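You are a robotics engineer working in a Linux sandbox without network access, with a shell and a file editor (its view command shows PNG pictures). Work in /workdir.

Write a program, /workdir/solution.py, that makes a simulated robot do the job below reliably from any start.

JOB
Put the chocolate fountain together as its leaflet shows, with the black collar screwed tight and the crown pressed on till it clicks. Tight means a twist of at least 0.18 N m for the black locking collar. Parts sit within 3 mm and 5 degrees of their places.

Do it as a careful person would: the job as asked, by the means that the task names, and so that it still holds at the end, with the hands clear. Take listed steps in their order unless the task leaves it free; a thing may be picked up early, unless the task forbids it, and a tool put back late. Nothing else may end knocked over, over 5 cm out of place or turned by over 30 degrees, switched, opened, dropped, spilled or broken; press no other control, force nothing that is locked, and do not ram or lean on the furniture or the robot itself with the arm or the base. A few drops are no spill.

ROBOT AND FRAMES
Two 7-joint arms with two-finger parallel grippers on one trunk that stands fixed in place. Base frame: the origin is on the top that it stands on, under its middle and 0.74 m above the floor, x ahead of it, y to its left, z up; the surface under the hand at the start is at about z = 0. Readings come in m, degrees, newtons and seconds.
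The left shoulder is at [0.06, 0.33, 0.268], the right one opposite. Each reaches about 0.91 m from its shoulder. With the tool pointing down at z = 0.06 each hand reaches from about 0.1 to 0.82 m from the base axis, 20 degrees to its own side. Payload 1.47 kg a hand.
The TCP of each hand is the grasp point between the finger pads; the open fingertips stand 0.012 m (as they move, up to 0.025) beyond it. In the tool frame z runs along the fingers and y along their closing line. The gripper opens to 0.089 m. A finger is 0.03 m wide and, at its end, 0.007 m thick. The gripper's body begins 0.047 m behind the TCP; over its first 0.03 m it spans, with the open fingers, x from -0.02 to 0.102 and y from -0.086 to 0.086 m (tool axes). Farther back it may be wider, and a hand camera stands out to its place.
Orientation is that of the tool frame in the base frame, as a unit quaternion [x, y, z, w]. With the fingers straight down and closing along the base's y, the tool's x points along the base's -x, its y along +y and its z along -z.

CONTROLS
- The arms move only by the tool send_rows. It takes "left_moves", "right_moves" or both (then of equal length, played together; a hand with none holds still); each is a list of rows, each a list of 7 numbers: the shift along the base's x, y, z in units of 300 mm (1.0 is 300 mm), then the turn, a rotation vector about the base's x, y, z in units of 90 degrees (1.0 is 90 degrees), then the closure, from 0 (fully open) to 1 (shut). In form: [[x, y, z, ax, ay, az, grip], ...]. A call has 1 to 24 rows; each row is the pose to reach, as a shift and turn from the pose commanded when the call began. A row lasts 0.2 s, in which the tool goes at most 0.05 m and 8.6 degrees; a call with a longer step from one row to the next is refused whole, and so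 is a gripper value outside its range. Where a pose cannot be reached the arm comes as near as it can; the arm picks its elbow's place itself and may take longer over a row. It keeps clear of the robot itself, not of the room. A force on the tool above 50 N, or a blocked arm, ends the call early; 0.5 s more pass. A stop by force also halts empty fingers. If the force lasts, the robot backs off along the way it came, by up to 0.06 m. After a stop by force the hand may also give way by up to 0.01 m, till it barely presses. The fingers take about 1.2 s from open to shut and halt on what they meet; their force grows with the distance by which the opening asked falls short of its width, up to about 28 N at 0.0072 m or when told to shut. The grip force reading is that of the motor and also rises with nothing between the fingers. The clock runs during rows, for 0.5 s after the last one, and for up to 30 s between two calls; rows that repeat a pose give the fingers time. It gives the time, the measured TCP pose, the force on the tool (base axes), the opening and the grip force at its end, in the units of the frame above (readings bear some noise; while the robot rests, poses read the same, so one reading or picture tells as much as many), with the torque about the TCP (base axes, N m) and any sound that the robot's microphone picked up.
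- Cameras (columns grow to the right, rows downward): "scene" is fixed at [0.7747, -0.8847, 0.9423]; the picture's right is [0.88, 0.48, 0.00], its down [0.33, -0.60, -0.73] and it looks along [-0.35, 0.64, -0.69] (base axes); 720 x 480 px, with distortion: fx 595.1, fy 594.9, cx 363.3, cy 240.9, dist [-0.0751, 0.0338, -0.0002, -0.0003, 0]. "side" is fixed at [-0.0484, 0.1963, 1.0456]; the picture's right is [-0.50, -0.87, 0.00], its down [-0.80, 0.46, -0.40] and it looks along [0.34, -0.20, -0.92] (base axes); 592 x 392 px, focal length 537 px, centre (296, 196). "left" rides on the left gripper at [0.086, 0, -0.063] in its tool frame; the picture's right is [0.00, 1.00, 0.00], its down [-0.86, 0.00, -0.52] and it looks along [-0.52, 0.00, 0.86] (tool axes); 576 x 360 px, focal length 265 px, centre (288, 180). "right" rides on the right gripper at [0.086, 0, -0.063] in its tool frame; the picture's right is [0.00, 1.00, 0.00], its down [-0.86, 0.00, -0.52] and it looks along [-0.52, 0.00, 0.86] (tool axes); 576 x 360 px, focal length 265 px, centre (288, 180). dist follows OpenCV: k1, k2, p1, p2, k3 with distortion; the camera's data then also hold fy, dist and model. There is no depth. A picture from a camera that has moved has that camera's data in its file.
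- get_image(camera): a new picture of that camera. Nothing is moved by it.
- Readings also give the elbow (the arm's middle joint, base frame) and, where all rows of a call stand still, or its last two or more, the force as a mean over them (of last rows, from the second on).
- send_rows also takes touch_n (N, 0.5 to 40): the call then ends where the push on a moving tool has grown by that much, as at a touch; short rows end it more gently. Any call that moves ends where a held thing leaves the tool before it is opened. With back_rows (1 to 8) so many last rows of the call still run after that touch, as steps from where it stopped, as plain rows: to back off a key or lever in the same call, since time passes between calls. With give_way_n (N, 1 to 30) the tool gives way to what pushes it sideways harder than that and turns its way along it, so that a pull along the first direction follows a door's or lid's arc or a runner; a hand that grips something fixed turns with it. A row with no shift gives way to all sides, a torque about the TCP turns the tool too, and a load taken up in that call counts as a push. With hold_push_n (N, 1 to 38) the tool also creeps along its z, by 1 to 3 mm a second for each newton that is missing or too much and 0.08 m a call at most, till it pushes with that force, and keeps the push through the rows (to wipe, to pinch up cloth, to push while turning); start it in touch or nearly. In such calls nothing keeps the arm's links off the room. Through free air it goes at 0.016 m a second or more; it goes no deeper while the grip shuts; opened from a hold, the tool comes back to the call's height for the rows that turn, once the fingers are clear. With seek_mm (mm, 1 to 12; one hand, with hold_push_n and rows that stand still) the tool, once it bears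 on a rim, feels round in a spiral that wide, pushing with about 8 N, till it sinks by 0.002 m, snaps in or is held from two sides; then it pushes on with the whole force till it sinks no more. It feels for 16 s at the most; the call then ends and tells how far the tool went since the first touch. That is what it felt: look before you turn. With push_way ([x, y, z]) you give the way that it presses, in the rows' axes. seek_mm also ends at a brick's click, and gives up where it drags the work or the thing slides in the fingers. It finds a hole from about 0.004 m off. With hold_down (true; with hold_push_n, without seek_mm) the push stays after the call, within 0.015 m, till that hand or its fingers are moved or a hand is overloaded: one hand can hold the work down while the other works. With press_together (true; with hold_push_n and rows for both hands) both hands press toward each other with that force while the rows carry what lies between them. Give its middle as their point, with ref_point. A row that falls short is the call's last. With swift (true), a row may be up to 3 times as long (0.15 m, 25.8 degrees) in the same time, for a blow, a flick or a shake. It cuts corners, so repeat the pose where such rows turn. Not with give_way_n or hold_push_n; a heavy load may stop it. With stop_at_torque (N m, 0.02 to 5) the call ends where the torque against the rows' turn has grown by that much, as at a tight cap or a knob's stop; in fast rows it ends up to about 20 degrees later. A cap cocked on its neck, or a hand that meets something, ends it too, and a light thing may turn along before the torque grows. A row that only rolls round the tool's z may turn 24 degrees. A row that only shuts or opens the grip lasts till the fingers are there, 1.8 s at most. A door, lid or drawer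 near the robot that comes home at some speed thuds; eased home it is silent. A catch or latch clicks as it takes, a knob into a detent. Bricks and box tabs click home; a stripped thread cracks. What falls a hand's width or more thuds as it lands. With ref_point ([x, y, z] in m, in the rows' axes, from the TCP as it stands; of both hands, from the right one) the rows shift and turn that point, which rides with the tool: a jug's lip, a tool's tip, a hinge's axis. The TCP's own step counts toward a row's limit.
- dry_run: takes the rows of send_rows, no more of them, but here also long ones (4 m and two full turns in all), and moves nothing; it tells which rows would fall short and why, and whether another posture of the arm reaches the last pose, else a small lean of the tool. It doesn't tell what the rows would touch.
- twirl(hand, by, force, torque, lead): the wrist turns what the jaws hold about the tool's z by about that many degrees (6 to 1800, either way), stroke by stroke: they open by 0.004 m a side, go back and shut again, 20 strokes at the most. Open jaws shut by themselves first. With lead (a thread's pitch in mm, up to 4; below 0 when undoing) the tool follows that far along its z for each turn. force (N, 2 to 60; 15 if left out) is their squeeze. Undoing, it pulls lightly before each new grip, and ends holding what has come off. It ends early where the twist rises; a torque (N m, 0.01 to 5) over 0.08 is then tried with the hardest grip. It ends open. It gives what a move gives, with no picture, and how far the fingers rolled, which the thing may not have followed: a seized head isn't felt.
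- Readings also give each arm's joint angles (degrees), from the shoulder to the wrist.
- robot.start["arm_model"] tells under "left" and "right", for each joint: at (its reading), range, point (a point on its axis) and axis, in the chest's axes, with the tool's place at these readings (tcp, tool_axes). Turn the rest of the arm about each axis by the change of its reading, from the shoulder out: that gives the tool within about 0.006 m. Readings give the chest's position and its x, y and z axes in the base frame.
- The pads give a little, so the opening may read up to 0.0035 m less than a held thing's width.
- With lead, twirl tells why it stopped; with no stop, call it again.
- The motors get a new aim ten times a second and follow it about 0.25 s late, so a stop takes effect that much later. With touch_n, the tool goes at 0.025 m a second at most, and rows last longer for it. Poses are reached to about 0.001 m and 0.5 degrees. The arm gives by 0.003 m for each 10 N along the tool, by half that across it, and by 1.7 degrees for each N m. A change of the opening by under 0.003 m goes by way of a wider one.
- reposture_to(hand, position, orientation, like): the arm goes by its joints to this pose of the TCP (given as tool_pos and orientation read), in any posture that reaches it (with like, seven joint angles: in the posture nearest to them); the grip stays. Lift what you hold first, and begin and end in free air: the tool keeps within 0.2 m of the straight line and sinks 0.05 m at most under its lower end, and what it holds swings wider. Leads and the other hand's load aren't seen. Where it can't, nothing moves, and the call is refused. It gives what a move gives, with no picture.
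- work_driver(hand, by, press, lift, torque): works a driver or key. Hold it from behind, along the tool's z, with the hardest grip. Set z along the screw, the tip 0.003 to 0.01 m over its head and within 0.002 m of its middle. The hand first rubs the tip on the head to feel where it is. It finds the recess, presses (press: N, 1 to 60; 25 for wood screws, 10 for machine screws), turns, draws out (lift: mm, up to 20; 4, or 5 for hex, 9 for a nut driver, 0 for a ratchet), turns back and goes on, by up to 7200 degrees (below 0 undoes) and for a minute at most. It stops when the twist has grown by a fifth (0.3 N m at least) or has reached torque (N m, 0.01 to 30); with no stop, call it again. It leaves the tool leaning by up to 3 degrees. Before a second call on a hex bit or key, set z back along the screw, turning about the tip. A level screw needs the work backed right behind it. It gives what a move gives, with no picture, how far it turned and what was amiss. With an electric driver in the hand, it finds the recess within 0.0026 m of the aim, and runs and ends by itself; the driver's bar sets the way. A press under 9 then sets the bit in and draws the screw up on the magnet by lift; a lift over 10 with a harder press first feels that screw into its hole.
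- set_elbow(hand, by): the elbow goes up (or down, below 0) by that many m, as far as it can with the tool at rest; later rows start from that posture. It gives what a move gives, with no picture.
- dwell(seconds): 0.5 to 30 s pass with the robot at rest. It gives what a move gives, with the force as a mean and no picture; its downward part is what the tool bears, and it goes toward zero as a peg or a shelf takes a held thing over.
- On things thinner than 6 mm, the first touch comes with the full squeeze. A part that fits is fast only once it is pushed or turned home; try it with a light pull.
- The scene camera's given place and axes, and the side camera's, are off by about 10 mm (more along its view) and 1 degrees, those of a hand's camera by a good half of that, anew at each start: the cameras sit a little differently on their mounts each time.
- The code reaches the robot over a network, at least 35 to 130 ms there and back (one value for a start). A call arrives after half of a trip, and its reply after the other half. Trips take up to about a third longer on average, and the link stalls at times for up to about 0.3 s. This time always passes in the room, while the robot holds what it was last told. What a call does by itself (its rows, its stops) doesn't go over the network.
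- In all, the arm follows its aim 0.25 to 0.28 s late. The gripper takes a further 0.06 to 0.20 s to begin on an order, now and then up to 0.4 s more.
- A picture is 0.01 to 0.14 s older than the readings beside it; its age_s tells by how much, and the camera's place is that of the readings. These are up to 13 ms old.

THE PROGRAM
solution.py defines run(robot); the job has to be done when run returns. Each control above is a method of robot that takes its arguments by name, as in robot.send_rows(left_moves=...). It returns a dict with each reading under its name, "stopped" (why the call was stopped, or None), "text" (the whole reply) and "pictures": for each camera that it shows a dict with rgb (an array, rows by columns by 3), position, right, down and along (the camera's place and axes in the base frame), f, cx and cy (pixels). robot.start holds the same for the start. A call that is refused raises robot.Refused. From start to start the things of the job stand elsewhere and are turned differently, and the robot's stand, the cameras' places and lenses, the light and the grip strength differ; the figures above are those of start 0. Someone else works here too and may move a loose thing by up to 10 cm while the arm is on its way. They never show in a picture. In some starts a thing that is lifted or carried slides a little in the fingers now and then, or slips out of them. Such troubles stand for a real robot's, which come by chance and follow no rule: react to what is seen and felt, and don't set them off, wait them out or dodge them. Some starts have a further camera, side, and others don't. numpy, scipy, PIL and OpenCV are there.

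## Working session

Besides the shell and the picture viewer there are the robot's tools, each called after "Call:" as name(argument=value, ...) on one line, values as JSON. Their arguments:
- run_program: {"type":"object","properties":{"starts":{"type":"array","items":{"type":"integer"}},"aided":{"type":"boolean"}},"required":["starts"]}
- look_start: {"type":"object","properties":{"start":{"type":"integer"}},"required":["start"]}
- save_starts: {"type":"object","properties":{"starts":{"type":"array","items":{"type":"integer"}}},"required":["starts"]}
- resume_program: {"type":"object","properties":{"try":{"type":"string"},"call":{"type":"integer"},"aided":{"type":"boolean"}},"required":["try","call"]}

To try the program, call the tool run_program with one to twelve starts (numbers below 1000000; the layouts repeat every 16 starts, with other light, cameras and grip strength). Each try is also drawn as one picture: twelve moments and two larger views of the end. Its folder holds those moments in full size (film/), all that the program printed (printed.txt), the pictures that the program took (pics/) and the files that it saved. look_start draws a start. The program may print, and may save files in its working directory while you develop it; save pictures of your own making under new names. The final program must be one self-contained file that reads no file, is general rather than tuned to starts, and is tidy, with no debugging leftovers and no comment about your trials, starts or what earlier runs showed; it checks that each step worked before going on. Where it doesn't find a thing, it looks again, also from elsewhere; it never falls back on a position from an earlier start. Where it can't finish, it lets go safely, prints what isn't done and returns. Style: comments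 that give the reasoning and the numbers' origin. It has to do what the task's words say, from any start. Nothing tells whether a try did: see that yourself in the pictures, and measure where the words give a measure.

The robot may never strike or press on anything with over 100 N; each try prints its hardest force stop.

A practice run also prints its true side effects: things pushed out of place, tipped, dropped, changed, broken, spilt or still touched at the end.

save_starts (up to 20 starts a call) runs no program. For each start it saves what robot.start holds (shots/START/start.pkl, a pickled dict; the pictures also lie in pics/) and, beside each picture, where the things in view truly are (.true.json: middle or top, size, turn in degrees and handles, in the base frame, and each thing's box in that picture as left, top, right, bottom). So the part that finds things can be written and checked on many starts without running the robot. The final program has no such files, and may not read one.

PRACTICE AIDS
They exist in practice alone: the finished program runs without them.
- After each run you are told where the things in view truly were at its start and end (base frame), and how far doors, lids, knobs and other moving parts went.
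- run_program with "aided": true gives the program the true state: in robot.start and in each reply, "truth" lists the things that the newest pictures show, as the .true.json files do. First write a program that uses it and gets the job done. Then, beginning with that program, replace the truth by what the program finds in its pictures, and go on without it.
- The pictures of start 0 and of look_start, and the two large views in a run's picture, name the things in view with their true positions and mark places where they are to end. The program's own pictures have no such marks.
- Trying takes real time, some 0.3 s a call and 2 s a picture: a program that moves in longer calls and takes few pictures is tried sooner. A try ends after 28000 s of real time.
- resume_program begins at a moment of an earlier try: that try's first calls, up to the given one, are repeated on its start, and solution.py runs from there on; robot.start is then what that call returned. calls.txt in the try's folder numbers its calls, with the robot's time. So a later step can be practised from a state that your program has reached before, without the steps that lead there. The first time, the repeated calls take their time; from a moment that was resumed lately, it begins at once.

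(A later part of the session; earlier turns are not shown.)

```bash
cd /workdir; cat src/d_vision.py
```

```text
# --------------------------------------------------------------------------------------- seeing

# Colours as (log red/green, log blue/green, mean log level): their middles and spreads under the
# room's lights. Steel mirrors what is round it, so it spreads the most.
COLOURS = {"teal": ((-0.43, 0.07, 4.58), (0.09, 0.08, 0.5)), "red": ((1.15, -0.08, 4.25), (0.22, 0.09, 0.4)),
           "steel": ((-0.01, -0.03, 4.85), (0.07, 0.055, 0.5)), "cream": ((0.03, -0.11, 4.95), (0.05, 0.05, 0.4)),
           "black": ((0.04, -0.03, 2.7), (0.08, 0.08, 0.4)), "dark": ((0.4, -0.14, 3.15), (0.19, 0.11, 0.38)),
           "brown": ((0.5, -0.22, 3.95), (0.11, 0.11, 0.35))}
# Pieces of a finger's outline (mm; across, outward from the pad, beyond the tip).
FINGER_EDGES = (((-15.5, 0.4, -28), (-15.5, 0.4, -5)), ((-11, 0.75, 0), (11, 0.75, 0)),
                ((14.5, 3, -1.1), (14.5, 7, -1.1)), ((15, 7.3, -11), (15, 7.3, -3)))
# A hand camera's stated pose is steady to 0.15 mm and 0.04 degrees, its mount off by 6 mm and 0.6.
VIEW_NOISE = np.array([0.00015] * 3 + [0.0007] * 3)
MOUNT_ERROR = np.array([0.006] * 3 + [0.01] * 3)
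# A part's match is 0.45 to 0.85 where it is; look-alikes reach 0.48.
LIKELY, CERTAIN = 0.42, 0.54
# The ways a part may be off, as columns of shift (m) and tilt (radians) about its middle.
ANY_WAY = np.diag([0.004] * 3 + [0.15] * 3)
LEVEL_SHIFT = ANY_WAY[:, :2]


class Camera:
    """What is learnt about a hand's camera: where it truly sits, from its stated pose, and its colour cast."""

    def __init__(self):
        self.mount, self.cast = Pose(), np.zeros(3, np.float32)


class View:
    """A hand camera's picture."""

    def __init__(self, picture, camera, gap, robot_balls):
        self.rgb, self.camera, self.gap = picture["rgb"], camera, gap
        u, _, vt = np.linalg.svd(np.stack([picture["right"], picture["down"], picture["along"]], 1))
        self.stated = Pose(picture["position"], u @ vt)
        self.tool = self.stated * CAMERA_MOUNT.inverse()
        # The stated centre counts from the picture's corner, OpenCV from the first pixel's middle.
        self.focal, self.centre = picture["f"], np.array([picture["cx"], picture["cy"]]) - 0.5
        self.robot_balls = robot_balls
        # Dividing by the brightness round about lifts the dark parts' edges, which are sharp but faint.
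        smooth = cv2.GaussianBlur(np.float32(self.rgb), (0, 0), 0.6)
        light = np.sqrt(cv2.GaussianBlur(smooth.mean(2), (0, 0), 4) / 64 + 0.08)[..., None]
        self.slopes = [cv2.Sobel(smooth, -1, 1 - k, k, scale=1 / 8) / light for k in (0, 1)]
        red, green, blue = np.moveaxis(np.log(cv2.GaussianBlur(smooth, (0, 0), 0.8) + 10), -1, 0)
        self.tints = np.stack([red - green, blue - green, (red + green + blue) / 3], -1)
        self.refresh()

    def refresh(self):
        """Take up the newest calibration, and note how far each pixel sees before it meets the robot."""
        self.eye = self.stated * self.camera.mount
        rays, centres = unit(self.rays(4)), self.eye.to_local(self.robot_balls[:, :3])
        along = np.float32(rays) @ np.float32(centres.T)
        meets = along > np.sqrt(np.abs((centres ** 2).sum(1) - self.robot_balls[:, 3] ** 2))
        self.free = np.float32(np.where(meets, along, 9).min(-1) * rays[..., 2]).repeat(4, 0).repeat(4, 1)
        tip, inner = fingertip(self.gap), self.gap / 2
        for side, (thick, end) in itertools.product((1, -1), ((0.008, tip), (0.011, tip - 0.011), (0.03, tip - 0.05))):
            box = itertools.product((-0.017, 0.017), side * np.array([inner - 0.0004, inner + thick + 0.001]),
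                                    (end + 0.001, -0.047))
            corners = self.project(self.tool.to_world(list(box)))[0]
            cv2.fillConvexPoly(self.free, cv2.convexHull(np.int32(np.round(corners))), 0)
        self.free[[0, 1, -2, -1]] = self.free[:, [0, 1, -2, -1]] = 0

    def project(self, points):
        local = self.eye.to_local(points)
        depth = local[..., 2]
        return local[..., :2] / np.maximum(depth, 0.01)[..., None] * self.focal + self.centre, depth

    def rays(self, every):
        """The rays through the middles of squares of so many pixels, in the camera's frame."""
        row, column = np.indices(np.array(self.rgb.shape[:2]) // every) * every + (every - 1) / 2
        return np.dstack([column - self.centre[0], row - self.centre[1], 0 * row + self.focal])

    def table_spots(self):
        """For each pixel, x and y of the spot where it looks at z = 0."""
        rays = self.rays(1) @ self.eye.R.T
        return self.eye.p[:2] + rays[..., :2] * self.eye.p[2] / np.maximum(-rays[..., 2:], 1e-3)

    def pixels_of(self, points):
        """Rows and columns of these points, and which of them are in view."""
        pixels, depth = self.project(points)
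        column, row = np.moveaxis(np.int32(np.clip(pixels + 0.5, 0, np.array(self.free.shape[::-1]) - 1)), -1, 0)
        return (row, column), (self.free[row, column] > depth) & (depth > 0.02)

    def sees(self, points, others=()):
        """Which points are in view; others are (name, pose) of parts that may hide them."""
        seen = self.pixels_of(points)[1]
        for name, pose in others:
            seen[seen] = ~SHAPES[name].hides(pose.to_local(points[seen]), pose.to_local(self.eye.p))
        return seen

    def likeness(self, pixels, colour):
        """How like this colour the pixels are, 0 to 1; it halves at 2.5 times the colour's spread."""
        middle, spread = np.float32(COLOURS[colour])
        return 1 / (1 + (((self.tints[pixels] - self.camera.cast - middle) / (2.5 * spread)) ** 2).sum(-1) ** 2)

    def contrast(self, pixels, normals):
        """The change of colour per pixel across edges with these normals, less half that along them."""
        gx, gy = (cv2.remap(s, np.float32(pixels), None, cv2.INTER_LINEAR) for s in self.slopes)
        nx, ny = np.float32(normals.T)[:, :, None, None]
        across, along = gx * nx + gy * ny, gy * nx - gx * ny
        return np.maximum(np.sqrt((across ** 2).sum(-1)) - 0.5 * np.sqrt((along ** 2).sum(-1)), 0)


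class Trace:
    """Edges of a model as one view should show them."""
    FAINT = 5.0  # contrast at which an edge counts half; grain and soft shadows stay under it

    def __init__(self, view, points, tangents, trust):
        self.view, self.points, self.trust = view, points, trust
        self.pixels, self.depth = view.project(points)
        ahead = view.project(points + 1e-4 * tangents)[0] - self.pixels + 1e-12
        self.normals = unit(ahead)[:, ::-1] * [1, -1]

    @classmethod
    def of_part(cls, view, name, pose, others=(), every=2.0):
        """One point for so many pixels of edge."""
        shape, eye = SHAPES[name], pose.to_local(view.eye.p)
        points, tangents, trust = shape.edges(eye, every * np.linalg.norm(eye - shape.middle) / view.focal)
        points, tangents = pose.to_world(points), tangents @ pose.R.T
        keep = view.sees(points, others)
        return cls(view, points[keep], tangents[keep], trust[keep])

    @classmethod
    def of_fingers(cls, view):
        """The straight edges of the open fingers' outline."""
        tip, inner = fingertip(view.gap), view.gap / 2
        points, tangents = [], []
        for side, (a, b) in itertools.product((1, -1), FINGER_EDGES):
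            a, b = ((np.array(end) / 1000 + [0, inner, tip]) * [1, side, 1] for end in (a, b))
            points += list(np.linspace(a, b, 10))
            tangents += [unit(b - a)] * 10
        return cls(view, view.tool.to_world(points), np.array(tangents) @ view.tool.R.T, np.ones(len(points)))

    def support(self, shifts):
        """For each shift of the model, the trust of the points that then lie on an edge."""
        if not len(self.points):
            return np.zeros(len(shifts))
        contrasts = (self.view.contrast(self.view.project(self.points[:, None] + some)[0], self.normals)
                     for some in np.split(shifts, range(300, len(shifts), 300)))
        return np.concatenate([self.trust @ (c / (c + self.FAINT)) for c in contrasts])

    def misses(self, reach):
        """How far (pixels, along the normal) the best edge within reach lies, and its strength (0 to 1)."""
        steps = np.arange(-reach - 0.5, reach + 0.6, 0.5)
        contrast = self.view.contrast(self.pixels[:, None] + steps[:, None] * self.normals[:, None], self.normals)
        before, here, after = contrast[:, :-2], contrast[:, 1:-1], contrast[:, 2:]
        strength = np.where((here > before) & (here >= after), here / (here + self.FAINT), 0)
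        best = np.arange(len(here)), np.argmax(strength ** 2 * np.exp(-(steps[1:-1] / reach) ** 2), 1)
        vertex = (after - before)[best] / (4 * (2 * here - before - after)[best] + 1e-6)
        return steps[1:-1][best[1]] + np.clip(vertex, -0.25, 0.25), strength[best]

    def rates(self):
        """Pixels along the normal for each m that a point moves, in base axes."""
        slant = ((self.pixels - self.view.centre) * self.normals).sum(1, keepdims=True)
        return np.hstack([self.normals * self.view.focal, -slant]) / self.depth[:, None] @ self.view.eye.R.T


def grid(reach, step, heights=(0.0,)):
    """Level shifts within a disc, at each of the heights."""
    line = np.arange(-int(reach / step), int(reach / step) + 1) * step
    return np.array([s for s in itertools.product(line, line, heights) if np.hypot(s[0], s[1]) <= reach + 1e-9])


def agreement(views, name, pose, others=(), shifts=np.zeros((1, 3)), every=2.0):
    """For each shift of a part, the share of its edges that the pictures bear out."""
    traces = [Trace.of_part(view, name, pose, others, every) for view in views]
    # The added trust keeps a few lucky points of a part that is barely in view from counting.
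    return sum(t.support(shifts) for t in traces) / (sum(t.trust.sum() for t in traces) + 16 / every)


def match(views, name, pose, others=()):
    """How well the pictures show this part at this pose, by its edges and its colour, 0 to 1."""
    if name == "tower":  # its flanks mirror the table, so its colour tells little
        return 0.9 * agreement(views, name, pose, others)[0]
    body = pose.to_world(SHAPES[name].body)
    likeness = np.concatenate([view.likeness(view.pixels_of(body)[0], SHAPES[name].colour)[view.sees(body, others)]
                               for view in views])
    shown = 0.85 if name == "auger" else 1  # its flights, which are not modelled, hide some of its edges
    return agreement(views, name, pose, others)[0] / shown * np.sqrt(likeness.sum() / (len(likeness) + 1))


def adjust(views, poses, doubt, others=(), calibrate=False, reaches=(3, 3, 2, 2, 1.5)):
    """Least squares of the parts' poses (a dict by name) on the views' edges; returns the new poses.

    With calibrate, the cameras' mounts are fitted too, held by the edges of the open fingers.
    """
    poses, cameras = dict(poses), list(dict.fromkeys(view.camera for view in views))
    ends = np.cumsum([0] + [doubt.shape[1]] * len(poses) + [6] * (len(cameras) + len(views)))
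    columns = {key: slice(a, b) for key, a, b in zip([*poses, *cameras, *views], ends, ends[1:])}
    so_far = np.zeros(ends[-1])
    for reach in reaches:
        normal, pull = np.eye(ends[-1]), -so_far.copy()
        for view, name in itertools.product(views, list(poses) + ["fingers"] * calibrate):
            if name == "fingers":
                trace = Trace.of_fingers(view)
            else:
                trace = Trace.of_part(view, name, poses[name],
                                      list(others) + [item for item in poses.items() if item[0] != name])
            if not len(trace.points):
                continue
            miss, strength = trace.misses(reach)
            rates, rows = trace.rates(), np.zeros((len(miss), ends[-1]))
            by_eye = -np.hstack([rates @ view.eye.R, np.cross(trace.points - view.eye.p, rates) @ view.eye.R])
            rows[:, columns[view.camera]] = by_eye * MOUNT_ERROR * calibrate
            if name != "fingers":
                lever = trace.points - poses[name].to_world(SHAPES[name].middle)
                rows[:, columns[name]] = np.hstack([rates, np.cross(lever, rates)]) @ doubt
                rows[:, columns[view]] = by_eye * VIEW_NOISE
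            weight = trace.trust * strength ** 2 / (1 + (2.5 * miss / reach) ** 2)
            normal += rows.T @ (rows * weight[:, None])
            pull += rows.T @ (weight * miss)
        step = np.linalg.solve(normal, pull)
        for name, pose in poses.items():
            so_far[columns[name]] += step[columns[name]]
            change = doubt @ step[columns[name]]
            poses[name] = pose.turned(turn(change[3:]), pose.to_world(SHAPES[name].middle)).moved(change[:3])
        if calibrate:
            for camera in cameras:
                change = step[columns[camera]] * MOUNT_ERROR
                camera.mount *= Pose(change[:3], turn(change[3:]))
            for view in views:
                view.refresh()
    return poses


def fit(views, name, guesses, shifts, doubt, others=()):
    """The pose that suits the pictures best: the best of these guesses and shifts, then adjusted."""
    scores = np.array([agreement(views, name, guess, others, shifts, every=4.0) for guess in guesses])
    best, shift = np.unravel_index(scores.argmax(), scores.shape)
    return adjust(views, {name: guesses[best].moved(shifts[shift])}, doubt, others, reaches=(4, 3, 2, 2, 1.5))[name]


def find_fingers(views):
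    """Set the mount of these views' camera roughly, by where its open fingers show."""
    shifts = grid(0.013, 0.0007, np.arange(-0.012, 0.0121, 0.0015))
    support = sum(Trace.of_fingers(view).support(shifts @ view.eye.R.T) for view in views)
    views[0].camera.mount *= Pose(-shifts[support.argmax()])
    for view in views:
        view.refresh()
    adjust(views, {}, LEVEL_SHIFT, calibrate=True)


class ColourMap:
    """Where the views show a colour, in slices over the ground (a grid of points).

    Pixels that look past the ground, at the robot's feet or at the masked clouds of points don't count.
    """
    CELL, SLICE = 0.004, 0.008

    def __init__(self, views, colour, ground, masked=()):
        self.views, self.colour, self.ground, self.slices = views, colour, ground, {}
        self.masks = []
        for view in views:
            spots = view.table_spots()
            mask = np.uint8(((spots > ground[3, 3, :2]) & (spots < ground[-4, -4, :2])).all(-1))
            for cloud in list(masked) + FLANGES:
                pixels, depth = view.project(cloud)
                if depth.max() > 0.02:
                    hull = cv2.convexHull(np.int32(pixels[depth > 0.02]))
                    cv2.polylines(cv2.fillConvexPoly(mask, hull, 0), [hull], True, 0, 5)
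            self.masks.append(mask)

    @classmethod
    def area(cls, low, high):
        """Points at z = 0 that fill a rectangle."""
        x, y = np.meshgrid(*(np.arange(a, b, cls.CELL) for a, b in zip(low, high)), indexing="ij")
        return np.stack([x, y, 0 * x], -1)

    def at(self, height):
        level = int(round(height / self.SLICE))
        if level not in self.slices:
            total, count = 0.0, 0.4  # a point that only one view sees counts less
            for view, mask in zip(self.views, self.masks):
                pixels, seen = view.pixels_of(self.ground + UP * level * self.SLICE)
                seen = seen * mask[pixels]
                total, count = total + seen * view.likeness(pixels, self.colour), count + seen
            self.slices[level] = np.float32(total / count)
        return self.slices[level]

    def places(self, name, attitudes, count):
        """The poses, among these attitudes all over the ground, at which a part covers most of the colour."""
        shape = SHAPES[name]
        scores = np.array([sum(cv2.warpAffine(self.at(z), np.array([[1, 0, -y / self.CELL], [0, 1, -x / self.CELL]]),
                                              self.ground.shape[1::-1])
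                               for x, y, z in attitude.to_world(shape.body)) for attitude in attitudes])
        # Glare on the table has pale colours too, but it spreads wide, where a part makes a peak.
        width = int((4 * shape.radius + 0.04) / self.CELL)
        peaks = (scores - 0.7 * ndimage.uniform_filter(scores, (1, width, width))) / len(shape.body)
        for _ in range(count):
            k, *cell = np.unravel_index(peaks.argmax(), peaks.shape)
            if peaks.max() < 0.12:
                return
            place = self.ground[tuple(cell)]
            yield attitudes[k].moved(place)
            peaks[:, np.linalg.norm((self.ground - place)[..., :2], axis=-1) < 0.025] = 0


def find_board(views):
    """The board's middle: where a rectangle of its size holds the most teal."""
    ground = ColourMap.area((0.0, -0.7), (0.75, 0.7))
    teal = ColourMap(views, "teal", ground).at(BOARD_TOP)
    held = ndimage.uniform_filter(np.minimum(teal, 0.5), np.int32(2 * BOARD_HALF / ColourMap.CELL))
    if held.max() < 0.2:
        raise Trouble("the teal board is not in sight")
    return ground[np.unravel_index(held.argmax(), held.shape)][:2]


def balance(views, board):
    """Set the cameras' casts by the board: the other colours are off by 0.8 of what its teal is off."""
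    spots = ColourMap.area(board - 0.9 * BOARD_HALF, board + 0.9 * BOARD_HALF).reshape(-1, 3) + UP * BOARD_TOP
    for camera in {view.camera for view in views}:
        tints = [view.tints[view.pixels_of(spots)[0]][view.sees(spots)] for view in views if view.camera is camera]
        camera.cast = 0.8 * (np.median(np.concatenate(tints), 0) - np.float32(COLOURS["teal"][0]))


def best_views(views, name, pose, others, count, nearest=0.0):
    """The views that show the most of this part from close by, but not closer than nearest."""
    body = pose.to_world(SHAPES[name].body[::3])

    def worth(view):
        away = np.linalg.norm(view.eye.p - body.mean(0))
        return view.sees(body, others).sum() / (away + 3 * max(nearest - away, 0))
    return sorted(views, key=worth, reverse=True)[:count]


def edge_places(views, name, room, count):
    """The upright poses all over the table that the edges in the pictures bear out best, in tiles of 8 cm."""
    found, tile = [], grid(0.057, 0.002)
    tile = tile[np.abs(tile).max(1) <= 0.04]
    for middle in room.ground()[10::20, 10::20].reshape(-1, 3):
        places = (middle + tile)[room.is_open(middle + tile, SHAPES[name].radius)]
        if len(places):
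            places[:, 2] = room.floor(places)
            near = best_views(views, name, Pose(middle), (), 3, nearest=0.3)
            scores = agreement(near, name, Pose(middle), (), places - middle, every=8.0)
            found.append((scores.max(), Pose(places[scores.argmax()])))
    for _, pose in sorted(found, key=lambda item: -item[0])[:count]:
        yield pose


def is_near(name, one, other):
    """Whether two poses of a part agree to 3 mm and 5 degrees."""
    middle = SHAPES[name].middle
    return np.linalg.norm(one.to_world(middle) - other.to_world(middle)) < 0.003 and angle_between(one.axis, other.axis) < 5


def variants(name, guess, room):
    """A guess at a loose part's pose, and the poses like it that fitting alone would not reach."""
    middle, is_low = guess.to_world(SHAPES[name].middle), SHAPES[name].height < 0.035
    if guess.axis[2] ** 2 < 0.5:  # it lies: a long part may point a little aside or the other way, a low one any way
        ways = range(0, 180, 12) if is_low else (0, -4, 4, -8, 8)
        return [guess.turned(rot_z(float(way + end)), middle) for way in ways for end in (0, 180)]
    # It stands: on the table or on the board, and a low part may lean on the board's edge or a neighbour.
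    level = guess.turned(swing(guess.axis, UP * np.sign(guess.axis[2])), middle)
    leans = [turn(rot_z(float(way))[0] * 0.25) for way in range(0, 360, 60) if is_low]
    poses = ([level.moved(UP * rise) for rise in (0, -BOARD_TOP, BOARD_TOP)]
             + [level.turned(lean, middle).moved(UP * rise) for lean in leans for rise in (-0.004, 0.004)])
    return [guess] + [pose for pose in poses if room.sunk(name, pose) < 0.005]


def guesses_for(views, name, attitudes, room):
    """Yields poses at which the views suggest a part; the leaflet and the known parts are masked."""
    colour, ground = SHAPES[name].colour, room.ground()
    clouds = {other: pose.to_world(SHAPES[other].cover[:, :3]) for other, pose in room.without(name)}
    plain = list(ColourMap(views, colour, ground, [room.leaflet(), *clouds.values()]).places(name, attitudes, 7))
    yield from plain
    if colour not in ("steel", "cream"):  # it stands out from the basin and the base, so it may be seen in or on them
        masked = [cloud for other, cloud in clouds.items() if other not in ("base", "basin")]
        for guess in ColourMap(views, colour, ground, [room.leaflet(), *masked]).places(name, attitudes, 6):
            if not any(is_near(name, guess, other) for other in plain):
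                yield guess
    if name == "tower":
        yield from edge_places(views, name, room, 3)


def search(views, name, attitudes, room):
    """Where a part may rest on the table in one of these attitudes: (match, pose), the best first."""
    shape, others, found = SHAPES[name], room.without(name), []
    for guess in guesses_for(views, name, attitudes, room):
        if any(SHAPES[other].distance(pose.to_local(guess.to_world(shape.body))).min() < -0.012 for other, pose in others):
            continue
        near = best_views(views, name, guess, others, 3)
        pose = fit(near, name, variants(name, guess, room), grid(0.01 + shape.height / 12, 0.002), ANY_WAY, others)
        if room.sunk(name, pose) > 0.012:  # deeper than the cameras' errors explain
            continue
        # A glimpse of a corner of it proves little.
        shown = sum(view.sees(pose.to_world(shape.body), others).mean() for view in views)
        found.append((match(views, name, pose, others) * min(0.5 + shown / 2, 1), pose))
        if found[-1][0] > CERTAIN:
            break
    return sorted(found, key=lambda item: -item[0])
```

```bash
cd /workdir; cat src/f_moves.py
```

```text
# --------------------------------------------------------------------------------------- moving

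# An option's tools are the pose that matters and then the way out from it; its load is the hand as balls.
Option = collections.namedtuple("Option", "cost tools load")
# A plan has the number of its option, the posture at its first pose, and that at its last.
Plan = collections.namedtuple("Plan", "cost option posture entry")
# Postures that hold an idle arm high and out of the way, the left one clear of the fridge.
PARKED = {"left": np.array([22.0, -5, 5, 50, 0, 75, 0]), "right": np.array([-25.0, -20, 0, 70, 0, 90, 0])}
STILL = np.zeros(3)


class Link:
    """The robot's controls, with the newest readings kept, and the sounds that were heard."""

    def __init__(self, robot):
        self.robot, self.reply, self.sounds = robot, robot.start, ""

    def call(self, control, **arguments):
        try:
            reply = getattr(self.robot, control)(**arguments)
        except self.robot.Refused as refusal:
            raise Blocked("%s was refused: %s" % (control, refusal)) from None
        if "left_tool_pos" in reply:
            self.reply = reply
        self.sounds += str(reply.get("heard", ""))
        if "left the tool" in (reply.get("stopped") or ""):
            raise Trouble("the part slipped out of the fingers")
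        return reply


def with_part(hand, name, in_hand):
    """The balls of a hand and those of the part in it, in the tool frame."""
    cover = BULKS[name].cover
    return np.vstack([hand, np.c_[in_hand.to_world(cover[:, :3]), cover[:, 3]]])


class Arm:
    """One arm: its readings, what it holds, and moves that keep clear of the room."""
    TRAVEL_MARGIN, CARRY_MARGIN = 0.02, 0.015

    def __init__(self, link, hand, room):
        self.link, self.hand, self.room, self.other = link, hand, room, None
        self.closure, self.held, self.in_hand = 0.0, None, None
        self.biases = []

    def reading(self, name):
        return np.array(self.link.reply[self.hand + "_" + name])

    @property
    def q(self):
        return self.reading("joint angles")

    @property
    def gap(self):
        return float(self.reading("finger_gap"))

    @property
    def read_tool(self):
        return Pose(self.reading("tool_pos"), Rotation.from_quat(self.reading("orientation")).as_matrix())

    @property
    def tool(self):
        """The tool's pose as the camera's data give it; the plain reading is off by a steady mm."""
        bias = np.mean(self.biases, 0) if self.biases else np.zeros(6)
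        return Pose(self.read_tool.p + bias[:3], turn(bias[3:]) @ self.read_tool.R)

    def load(self):
        """The hand and what it holds, as balls in the tool frame."""
        return with_part(hand_balls(self.gap), self.held, self.in_hand) if self.held else hand_balls(self.gap)

    def link_balls(self):
        return np.c_[arm_centres(self.hand, self.q), LINK_RADII]

    def all_balls(self, bare=False):
        load = hand_balls(self.gap) if bare else self.load()
        return np.vstack([self.link_balls(), np.c_[self.tool.to_world(load[:, :3]), load[:, 3]]])

    # ------------------------------------------------------------------------------- clearance

    def from_other(self, centres, radii):
        """The least distance of these balls from the other arm, less the 2 cm that the robot keeps itself."""
        other, centres = np.float32(self.other.all_balls()), np.float32(centres)
        other = other[other[:, 3] > 0.01]  # the fingers' small balls lie within those 2 cm of larger ones
        squared = (centres ** 2).sum(-1)[..., None] + (other[:, :3] ** 2).sum(1) - 2 * centres @ other[:, :3].T
        return ((np.sqrt(np.abs(squared)) - other[:, 3]).min(-1) - radii).min(-1) - 0.03

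    def load_clearance(self, p, R, load, skip=()):
        """For tool poses (any leading shape), the room that the load has to each obstacle (first axis)."""
        centres = p[..., None, :] + load[:, :3] @ np.swapaxes(R, -1, -2)
        distances = self.room.distances(centres, skip) + [capsule_distance(centres, FEET + KEEP_OUT)]
        return np.array([(d - load[:, 3]).min(-1) for d in distances] + [self.from_other(centres, load[:, 3])])

    def link_clearance(self, q):
        """The same for the links, at postures q."""
        centres, radii = arm_centres(self.hand, q), LINK_RADII + LINK_PADDING
        feet = np.where(LINK_OF_BALL > 2, capsule_distance(centres, FEET), 1)
        distances = [(d - radii).min(-1) for d in self.room.distances(centres) + [feet]]
        near, far = LINK_OF_BALL <= 1, LINK_OF_BALL == 5
        ends = np.concatenate([centres[..., far, :], forward(self.hand, q)[0][..., None, :]], -2)
        own = np.linalg.norm(ends[..., None, :] - centres[..., None, near, :], axis=-1).min((-1, -2)) - 0.11
        return np.array(distances + [own, self.from_other(centres, radii)])

    def clearance(self, q, load, ceiling=1.0):
        """Both together; and in case it slips, a held part must stay over the table and under the ceiling."""
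        rows = [self.link_clearance(q), self.load_clearance(*forward(self.hand, q), load)]
        if self.held:
            middle = self.held_middle(q) - [*self.room.board, 0]
            rows.append(np.c_[middle[:, :2] - TABLE_LOW, [LEAFLET_FOOT + 0.04, TABLE_HIGH[1], ceiling] - middle].T - 0.04)
        return np.concatenate(rows)

    def held_middle(self, q):
        p, R = forward(self.hand, q)
        return p + R @ self.in_hand.to_world(SHAPES[self.held].middle)

    def hand_room(self, option, skip=()):
        """The least room that an option leaves the hand. The fingers may come as near to the floor as they like."""
        p, R = np.array([t.p for t in option.tools]), np.array([t.R for t in option.tools])
        room = self.load_clearance(p, R, option.load, skip).min(1)
        return min(room[0] + 0.02 * (room[0] > 0), room[1:].min())

    # -------------------------------------------------------------------------------- planning

    def free_postures(self, options, skip, effort):
        """Yields batches of (costs, option numbers, postures) that reach the options, the cheapest first.

        The hand need not keep clear of the parts named in skip. A posture costs what effort says,
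        and more for being cramped and for nearing a limit or a singularity.
        """
        q, which = postures(self.hand, [option.tools[0] for option in options])
        cost = (np.array([option.cost for option in options], float)[which] + effort(q, which)
                + 4 * np.maximum(15 - np.minimum(q - JOINT_LOW, JOINT_HIGH - q), 0).sum(1)
                + np.maximum(np.abs(q[:, 2]) - 60, 0) + 3 * np.maximum(25 - np.abs(q[:, 5]), 0))
        hand_room = functools.lru_cache(None)(lambda i: self.hand_room(options[i], skip))
        order = np.argsort(cost)
        for batch in np.split(order, range(800, len(order), 800)):
            room = np.array([hand_room(i) for i in which[batch]])
            batch, room = batch[room > 0], room[room > 0]
            if len(batch):
                link_room = self.link_clearance(q[batch]).min(0)
                total = cost[batch] + 4000 * np.maximum(0.025 - link_room, 0) + 6000 * np.maximum(0.015 - room, 0)
                best = [k for k in np.argsort(total) if link_room[k] > 0]
                if best:
                    yield total[best], which[batch[best]], q[batch[best]]

    def plans(self, options, skip=(), effort=None):
        """Yields Plans, best first; unless told otherwise, the effort is the motion to get there."""
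        tries = collections.Counter()
        effort = effort or (lambda q, _: 0.5 * joint_distance(q, self.q))
        for batch in self.free_postures(options, skip, effort) if options else ():
            for cost, option, q in zip(*batch):
                tries[option] += 1
                way = self.straight_way(q, options[option].tools[1:]) if tries[option] <= 3 else None
                if way is not None:
                    yield Plan(cost, option, q, way[-1])

    def straight_way(self, q, tools):
        """The postures from q straight through these poses, or None if the links cannot go that way."""
        way = np.array([q])
        for tool in tools:
            leg = follow(self.hand, way[-1], tool)
            if leg is None or self.link_clearance(leg[1:]).min() < 0:
                return None
            way = np.vstack([way, leg[1:]])
        return way

    def free_part(self, q, tools):
        """Of a way out from posture q through these poses: as many of them as are free, and the last posture."""
        for count, tool in enumerate(tools):
            way = self.straight_way(q, [tool])
            room = None if way is None else self.clearance(way, self.load())
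            if way is None or (room.min(1) < np.minimum(room[:, 0] - 0.003, self.CARRY_MARGIN)).any():
                return tools[:count], q
            q = way[-1]
        return tools, q

    def route(self, goal, rise):
        """Postures from here to the goal, between which the joints can turn evenly; None if there are none.

        A held part goes no more than rise over the higher end of its way.
        """
        start, load = self.q, self.load()
        ends = np.array([start, goal])
        ceiling = self.held_middle(ends)[:, 2].max() + 0.04 + self.TRAVEL_MARGIN + rise if self.held else None
        # Where an end lies nearer to an obstacle than the margin, the way must only come no nearer.
        least = np.minimum(self.clearance(ends, load, ceiling).min(1) - 0.002, self.TRAVEL_MARGIN)[:, None]

        def advance(a, b):
            """The farthest posture on the way from a to b that is free."""
            way = np.linspace(a, b, int(np.abs(a - b).max() / 2.5) + 2)
            for first in range(1, len(way), 12):
                blocked = (self.clearance(way[first:first + 12], load, ceiling) < least).any(0)
                if blocked.any():
                    return way[max(first + blocked.argmax() - 2, 0)]
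            return b

        # Two trees of free ways grow from the ends toward random postures until they meet.
        trees, chance = ([[start]], [[goal]]), np.random.default_rng(0)
        for attempt in range(300):
            aim = start + (goal - start) * chance.random() + chance.normal(0, min(10 + attempt, 50), 7)
            aim = np.clip(aim, JOINT_LOW + 3, JOINT_HIGH - 3) if attempt else goal
            met = []
            for tree in trees[::(-1) ** attempt]:
                branch = min(tree, key=lambda way: np.linalg.norm(way[-1] - aim))
                aim = advance(branch[-1], aim)
                met.append(branch + [aim])
                tree += [met[-1]] * bool(np.abs(aim - branch[-1]).max() > 3)
            if np.allclose(met[0][-1], met[1][-1]):
                out, back = met[::(-1) ** attempt]
                stops, route = out[1:] + back[-2::-1], [start]
                while stops:
                    last = max([0] + [i for i, stop in enumerate(stops) if advance(route[-1], stop) is stop])
                    route, stops = route + [stops[last]], stops[last + 1:]
                return route
        return None

    # ----------------------------------------------------------------------------------- going

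    def enter(self, plans):
        """Travel to the entry of the first of these plans that a free way leads to, and return it."""
        for rise, count in ((0.04, 3), (0.12, 3), (1.0, 6))[0 if self.held else 2:]:
            for plan in itertools.islice(plans, count):
                route = self.route(plan.entry, rise)
                if route:
                    self.travel(route)
                    return plan
        raise Blocked("the %s arm finds no free way" % self.hand)

    def travel(self, route):
        """Go by the joints, in legs of 50 degrees so that the robot keeps to the planned way."""
        for a, b in zip(route, route[1:]):
            for q in np.linspace(a, b, int(np.abs(a - b).max() / 50) + 2)[1:]:
                p, R = forward(self.hand, q)
                try:
                    stopped = self.link.call("reposture_to", hand=self.hand, position=p.tolist(), like=q.tolist(),
                                             orientation=Rotation.from_matrix(R).as_quat().tolist())["stopped"]
                except Blocked:  # the robot may dislike a folded posture, and yet go straight to its pose
                    if not self.free_part(self.q, [Pose(p, R)])[0]:
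                        raise
                    stopped = self.move(Pose(p, R))
                if stopped:
                    raise Trouble("the %s arm was stopped on its way: %s" % (self.hand, stopped))

    def park(self):
        goal = np.r_[PARKED[self.hand][:6], np.clip(self.q[6], -150, 150)]
        if np.linalg.norm(arm_centres(self.hand, self.q) - arm_centres(self.hand, goal), axis=1).max() > 0.05:
            self.enter([Plan(0, 0, goal, goal)])

    def rows(self, rows, **options):
        """Play rows of (shift, rotation vector in radians), 24 a call; returns why they were stopped, if so."""
        rows, done = np.array([[*np.divide(shift, 0.3), *np.divide(twist, np.pi / 2), 0] for shift, twist in rows]), 0
        for part in np.split(rows, range(24, len(rows), 24)):
            moves = {self.hand + "_moves": (part - done + np.eye(7)[6] * self.closure).tolist()}
            stopped, done = self.link.call("send_rows", **moves, **options)["stopped"], part[-1]
            if stopped:
                return stopped
        return None

    def move(self, tool, step=0.025, **options):
        """Go straight toward this pose, by at most step and 6 degrees a row, easing in and out."""
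        shift, twist = tool.p - self.tool.p, Rotation.from_matrix(tool.R @ self.tool.R.T).as_rotvec()
        count = int(max(np.linalg.norm(shift) / step, np.linalg.norm(twist) / 0.105))
        shares = np.cumsum([0.5] + [1.0] * count + [0.5]) / (count + 1)
        return self.rows([(shift * share, twist * share) for share in shares], **options)

    def sink(self, depth, touches):
        """Go down till the load touches; returns whether it did.

        A stop takes effect 0.25 s late and each mm more presses with 3 N, so the tool creeps
        at 1 mm a row near the depths at which touches are to be expected.
        """
        depths = [0.0]
        while depths[-1] < depth:
            near = any(-0.003 < touch - depths[-1] < 0.007 for touch in touches)
            depths.append(depths[-1] + (0.001 if near else 0.004))
        return bool(self.shift([-UP * down for down in depths[1:]], touch_n=3))

    def shift(self, shifts, **options):
        return self.rows([(shift, np.zeros(3)) for shift in shifts], **options)

    def wrench(self, about):
        """After rows that ended at rest: the force on the tool, and the torque about a point."""
        force = self.reading("mean force")
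        return force, self.reading("wrist_torque") + np.cross(self.tool.p - about, force)

    def go(self, tool):
        """Move through free air, where nothing should stop the arm."""
        stopped = self.move(tool)
        if np.linalg.norm(self.tool.p - tool.p) > 0.006:
            raise Trouble("the %s arm fell short: %s" % (self.hand, stopped))

    def back_off(self):
        """Draw the hand back along its fingers, else up, till it is 2 cm clear of all things."""
        tool, best = self.tool, (-1.0, None)
        for length, way in itertools.product((0.05, 0.08, 0.12), (-tool.axis, UP)):
            line = [tool.moved(way * share * length) for share in np.linspace(0, 1, 9)]
            room = self.load_clearance(np.array([t.p for t in line]), tool.R, self.load())
            if (room.min(1) > np.minimum(room[:, 0], 0.01) - 0.004).all() and follow(self.hand, self.q, line[-1]) is not None:
                best = max(best, (min(room[:, -1].min(), 0.02), line[-1]), key=lambda found: found[0])
        self.move(best[1] or tool.moved(-tool.axis * 0.05))

    def set_gap(self, gap):
        self.closure = float(np.clip(1 - gap / FULL_GAP, 0, 1))
        self.shift([STILL] * 2)
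```

```bash
cd /workdir; cat src/g_scout.py
```

```text
# ----------------------------------------------------------------------------- finding the parts

# Large parts first: once found, they mask the pictures for the smaller ones of their colour.
SEARCH_ORDER = ("basin", "large tier", "medium tier", "small tier", "tower", "auger", "ring", "crown", "collar")
# Three views from 0.42 m cover the right arm's side of the table; the left arm's are their mirror images.
SURVEY = np.array([(0.42, -0.28, 0), (0.12, -0.2, 0), (0.33, 0.03, 0)])
TALLEST = 0.17  # the tower standing on the board, and 1 cm
LYING = {"tower": 94, "auger": 90, "crown": 75}  # the tilt of a part that lies on its two widest rims


def lying(name):
    return [SHAPES[name].resting(LYING.get(name, 90), heading) for heading in range(0, 360, 15)]


def attitudes_of(name):
    """The attitudes in which a part can come to rest, in groups; it is laid out in one of the first group."""
    groups = [lying(name), [Pose()]] if name == "tower" else [[Pose()], lying(name)]
    # Long parts don't stay on their heads, and the ring and the collar are alike at both ends.
    return groups + [[SHAPES[name].resting(180, 0)]] * (name not in ("tower", "auger", "ring", "collar"))


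def viewpoints(arm, target, distance, elevation, unlike):
    """Options to see the target from about this elevation, and from another side than the eyes in unlike."""
    chance = np.random.default_rng(len(unlike))
    heading, side, lean, across, upward = chance.uniform((0, -25, -70, -0.3, -0.3), (360, 25, 90, 0.3, 0.05), (1100, 5)).T
    axes = rot_z(heading + 90) @ rot_y(side) @ rot_z(-90.0) @ rot_y(180 - lean)
    # The target may lie off the picture's middle (across, upward), but not down among the fingers.
    sights = (axes @ CAMERA_MOUNT.R @ unit(np.c_[across, upward, np.ones_like(side)])[..., None])[..., 0]
    costs = 4 * np.abs(np.degrees(np.arcsin(-sights[:, 2])) - elevation) + 60 * np.hypot(across, upward)
    for eye in unlike:
        costs += 4 * np.maximum(55 - np.degrees(np.arccos(np.clip(sights @ unit(target - eye), -1, 1))), 0)
    line, other = target - sights[:, None] * np.linspace(0.06, distance, 12)[:, None], arm.other.all_balls(bare=True)
    costs += 200 * (capsule_distance(line, STAND + FEET).min(1) < 0.015)
    costs += 200 * ((distance_matrix(line.reshape(-1, 3), other[:, :3]) - other[:, 3]).reshape(len(line), -1).min(1) < 0.015)
    places, load = target - sights * distance - axes @ CAMERA_MOUNT.p, arm.load()
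    return [Option(costs[i], [Pose(places[i], axes[i])], load) for i in np.argsort(costs)[:350]]


class Scout:
    """Finds the parts with the hand cameras, and keeps their poses in the room."""

    def __init__(self, arms, room):
        self.arms, self.room = arms, room
        self.cameras = {hand: Camera() for hand in HANDS}
        self.seen = collections.defaultdict(list)  # for each part, the views that showed it where it is
        self.last_place = {}

    def picture(self, arm):
        time.sleep(0.3)  # a picture is up to 0.14 s old, and the arm has only just come to rest
        picture = arm.link.call("get_image", camera=arm.hand)["pictures"][arm.hand]
        robot_balls = np.vstack([arm.link_balls(), arm.other.all_balls(bare=True), FIXED_BALLS])
        view = View(picture, self.cameras[arm.hand], arm.gap, robot_balls)
        arm.biases.append(np.r_[view.tool.p - arm.read_tool.p,
                                Rotation.from_matrix(view.tool.R @ arm.read_tool.R.T).as_rotvec()])
        return view

    def look(self, arm, target, distance, elevation, unlike=()):
        """A view of the target from another side than the views in unlike."""
        arm.other.park()
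        arm.enter(arm.plans(viewpoints(arm, target, distance, elevation, [view.eye.p for view in unlike])))
        return self.picture(arm)

    def arm_for(self, target):
        return self.arms["left" if target[1] > 0 else "right"]

    def survey(self):
        """Look over the table, calibrate both cameras, and find the board and all parts."""
        room, views = self.room, []
        room.unknown = TALLEST
        for hand in ("left", "right"):
            views += [self.look(self.arms[hand], target * MIRROR[hand], 0.42, 80) for target in SURVEY]
            find_fingers(views[-len(SURVEY):])
        room.board = find_board(views)
        balance(views, room.board)
        base = next(ColourMap(views, "brown", room.ground(), [room.leaflet()]).places("base", [Pose()], 1), None)
        if base is None:
            raise Trouble("the fountain's base is not in sight")
        # The base, seen from three sides, tells how each camera sits on its mount.
        base = Pose([*base.p[:2], BOARD_TOP])
        for hand in HANDS:
            close = []
            for _ in range(3):
                close.append(self.look(self.arms[hand], base.p + UP * 0.08, 0.26, 50, close))
            views += close
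            own = [view for view in views if view.camera is self.cameras[hand]]
            base = fit(own, "base", [base], grid(0.016, 0.002), LEVEL_SHIFT)
            base = adjust(own, {"base": base}, LEVEL_SHIFT, calibrate=True, reaches=(8, 6, 4, 3, 2, 2))["base"]
        room.parts["base"], doubtful = base, []
        for name in SEARCH_ORDER:
            found = search(views, name, attitudes_of(name)[0], room)
            if found and found[0][0] > LIKELY:
                room.parts[name] = found[0][1]
            if not found or found[0][0] < (LIKELY + CERTAIN) / 2 or name == "tower":  # any upright bar looks like it
                doubtful.append(name)
            if name == "medium tier":
                self.calibrate(views)
        for name, pose in room.parts.items():
            self.seen[name] = best_views(views, name, pose, room.without(name), 3)
        for name in doubtful:
            with contextlib.suppress(Trouble):  # it is looked for again at its turn, when the table is emptier
                if name not in room.parts or not self.inspect(name):
                    self.find(name)
        room.unknown = 0.0

    def calibrate(self, views):
        """Refine the cameras' mounts on all parts that stand flat on the board: they lie far apart."""
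        flat = {name: Pose([*pose.p[:2], BOARD_TOP]) for name, pose in self.room.parts.items()
                if angle_between(pose.axis, UP) < 4 and abs(pose.p[2] - BOARD_TOP) < 0.005}
        self.room.parts.update(adjust(views, flat, LEVEL_SHIFT, calibrate=True, reaches=(4, 3, 2, 2)))

    def forget(self, name, place=None):
        pose = self.room.parts.pop(name, None)
        self.last_place[name] = pose.p if place is None and pose else place
        self.seen[name] = []

    def confirm(self, name, view):
        """Whether this view shows the part about where it is thought to be; if so, its pose is refined."""
        pose, others = self.room.parts[name], self.room.without(name)
        alone = fit([view], name, [pose], grid(0.007, 0.001), ANY_WAY, others)
        score = match([view], name, alone, others)
        if score < CERTAIN:  # among many other poses one may suit a little better by chance
            other = fit([view], name, variants(name, pose, self.room), grid(0.016, 0.0015), ANY_WAY, others)
            if match([view], name, other, others) > score + 0.06:
                alone, score = other, match([view], name, other, others)
        # A part that shows just where the earlier views put it needs less proof.
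        if score < LIKELY - 0.08 * is_near(name, alone, pose):
            return False
        # Earlier views tell its depth better than one view does, unless it has moved since.
        views = self.seen[name][-3:] + [view]
        pose = adjust(views, {name: alone}, ANY_WAY, others, reaches=(4, 3, 2, 2, 1.5))[name]
        if match([view], name, pose, others) < score - 0.06:
            views, pose = [view], alone
        self.seen[name], self.room.parts[name] = views, pose
        if angle_between(pose.axis, UP) < 4:  # nearly level on the table or the board means exactly so
            middle = pose.to_world(SHAPES[name].middle)
            for floor in (0.0, BOARD_TOP):
                if abs(pose.p[2] - floor) < 0.003:
                    self.room.parts.update(adjust(views, {name: Pose([*middle[:2], floor])}, LEVEL_SHIFT, others))
        return True

    def inspect(self, name, first=None):
        """See closely whether a part is about where it is thought to be; it is forgotten if it is not."""
        if any(self.confirm(name, view) for view in self.views_of(name, first)):
            return True
        self.forget(name)
        return False

    def find(self, name, seat=None):
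        """Look for a part: round its last place, then all over the table, then all over it from other sides.

        With the pose of its seat, it is also looked for on its way down there.
        """
        room, last, views = self.room, self.last_place.get(name), []
        rounds = [[(self.arms[hand], target * MIRROR[hand], distance, elevation) for hand in HANDS for target in SURVEY]
                  for distance, elevation in ((0.36, 80), (0.36, 55))]
        if last is not None:
            rounds.insert(0, [(self.arm_for(last), last * [1, 1, 0], 0.33, elevation) for elevation in (80, 55)])
        before, room.unknown = room.unknown, max(room.unknown, min(SHAPES[name].height + 0.02, TALLEST))
        room.suspects = [(name, seat.moved(UP * rise)) for rise in (0, 0.04)] if seat else []
        try:
            for looks in rounds:
                for look in looks:
                    with contextlib.suppress(Blocked):
                        views.append(self.look(*look, unlike=views[-1:]))
                if not views:
                    continue
                found = [item for attitudes in attitudes_of(name) for item in search(views, name, attitudes, room)]
                if seat:
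                    near = best_views(views, name, seat, room.without(name), 3)
                    pose = fit(near, name, [seat], grid(0.002, 0.002, np.arange(0, 0.14, 0.002)), ANY_WAY, room.without(name))
                    found.append((match(near, name, pose, room.without(name)), pose))
                for score, pose in sorted(found, key=lambda item: -item[0])[:2]:
                    if score > LIKELY - 0.05:
                        room.parts[name], self.seen[name] = pose, best_views(views, name, pose, room.without(name), 3)
                        if self.inspect(name):
                            return
        finally:
            room.unknown, room.suspects = before, []
        raise Trouble("the %s is nowhere to be seen" % name)

    def track(self, views, names, held=()):
        """Follow the fountain's axis by the named parts on it; returns whether they showed.

        A held part is measured in the same pictures, so that the cameras' own errors drop out.
        """
        def best(start, reach, step):
            parts = {name: pose.moved(start * (name in names)) for name, pose in self.room.parts.items()}
            traces = [Trace.of_part(view, name, parts[name], [item for item in parts.items() if item[0] != name] + list(held), 3.0)
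                      for view in views for name in names]
            shifts = grid(reach, step)
            scores = sum(trace.support(shifts) for trace in traces) / (sum(trace.trust.sum() for trace in traces) + 30)
            return scores.max(), start + shifts[scores.argmax()]

        # It scores 0.5 to 0.75 where it stands and up to 0.42 elsewhere. Someone may have moved it by 0.1 m.
        score, shift = best(np.zeros(3), 0.004, 0.0004)
        if score < 0.45:
            score, shift = best(best(np.zeros(3), 0.11, 0.002)[1], 0.006, 0.0005)
            if score < 0.53:
                return False
        self.room.parts.update({name: self.room.parts[name].moved(shift) for name in names})
        return True

    def shows(self, name, view):
        """Whether the view shows a part within 2 mm of where it was put."""
        pose, others, shifts = self.room.parts[name], self.room.without(name), grid(0.0015, 0.0005, (-0.001, 0, 0.001))
        pose = pose.moved(shifts[agreement([view], name, pose, others, shifts).argmax()])
        return match([view], name, pose, others) > LIKELY - 0.04

    def views_of(self, name, first=None):
        """Yields the first view, if one is given, then up to two new close views of a part from other sides."""
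        middle, views = self.room.parts[name].to_world(SHAPES[name].middle), [first] * bool(first)
        yield from views
        for elevation in (65, 50):
            with contextlib.suppress(Blocked):
                views.append(self.look(self.arm_for(middle), middle, max(0.2, self.room.unknown + 0.1), elevation, views))
                yield views[-1]

    def measure_held(self, arm, from_beside):
        """Measure how the part sits in the fingers. It may have slid along the pads, or turned between them.

        The hand's own camera sees that foreshortened; the other hand's can see it squarely, from beside.
        """
        name, middle = arm.held, SHAPES[arm.held].middle
        views, others = [self.picture(arm)], self.room.without(name)
        tool, doubt = views[0].tool, ANY_WAY / 3
        pose, (x, y, z) = tool * arm.in_hand, tool.R.T
        if from_beside:
            target, ahead = pose.to_world(middle / 2), np.cross(y, UP)
            with contextlib.suppress(Blocked):
                arm.other.enter(arm.other.plans(viewpoints(arm.other, target, 0.28, 25, [target + ahead, target - ahead])))
                views.append(self.picture(arm.other))
            arm.other.park()
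        near = adjust(views, {name: pose}, doubt, others, reaches=(5, 4, 3, 2, 2, 1.5))[name]
        score = agreement(views, name, near, others)[0]
        if score < 0.7:
            pads = tool.to_world(UP * (fingertip(arm.gap) - 0.008))
            droops = range(-18, 19, 3) if name == "basin" and score < 0.55 else [0]  # its wall is curved
            guesses = [pose.turned(turn(np.radians(y * angle + x * droop)), pads)
                       for angle in range(-30, 31, 3) for droop in droops]
            far = fit(views, name, guesses, grid(0.014, 0.0014)[:, :2] @ [x, z], doubt, others)
            if agreement(views, name, far, others)[0] > score + 0.03:
                near = far
        arm.in_hand = tool.inverse() * near
        self.track(views, self.room.mounted, [(name, near)])
        return views
```

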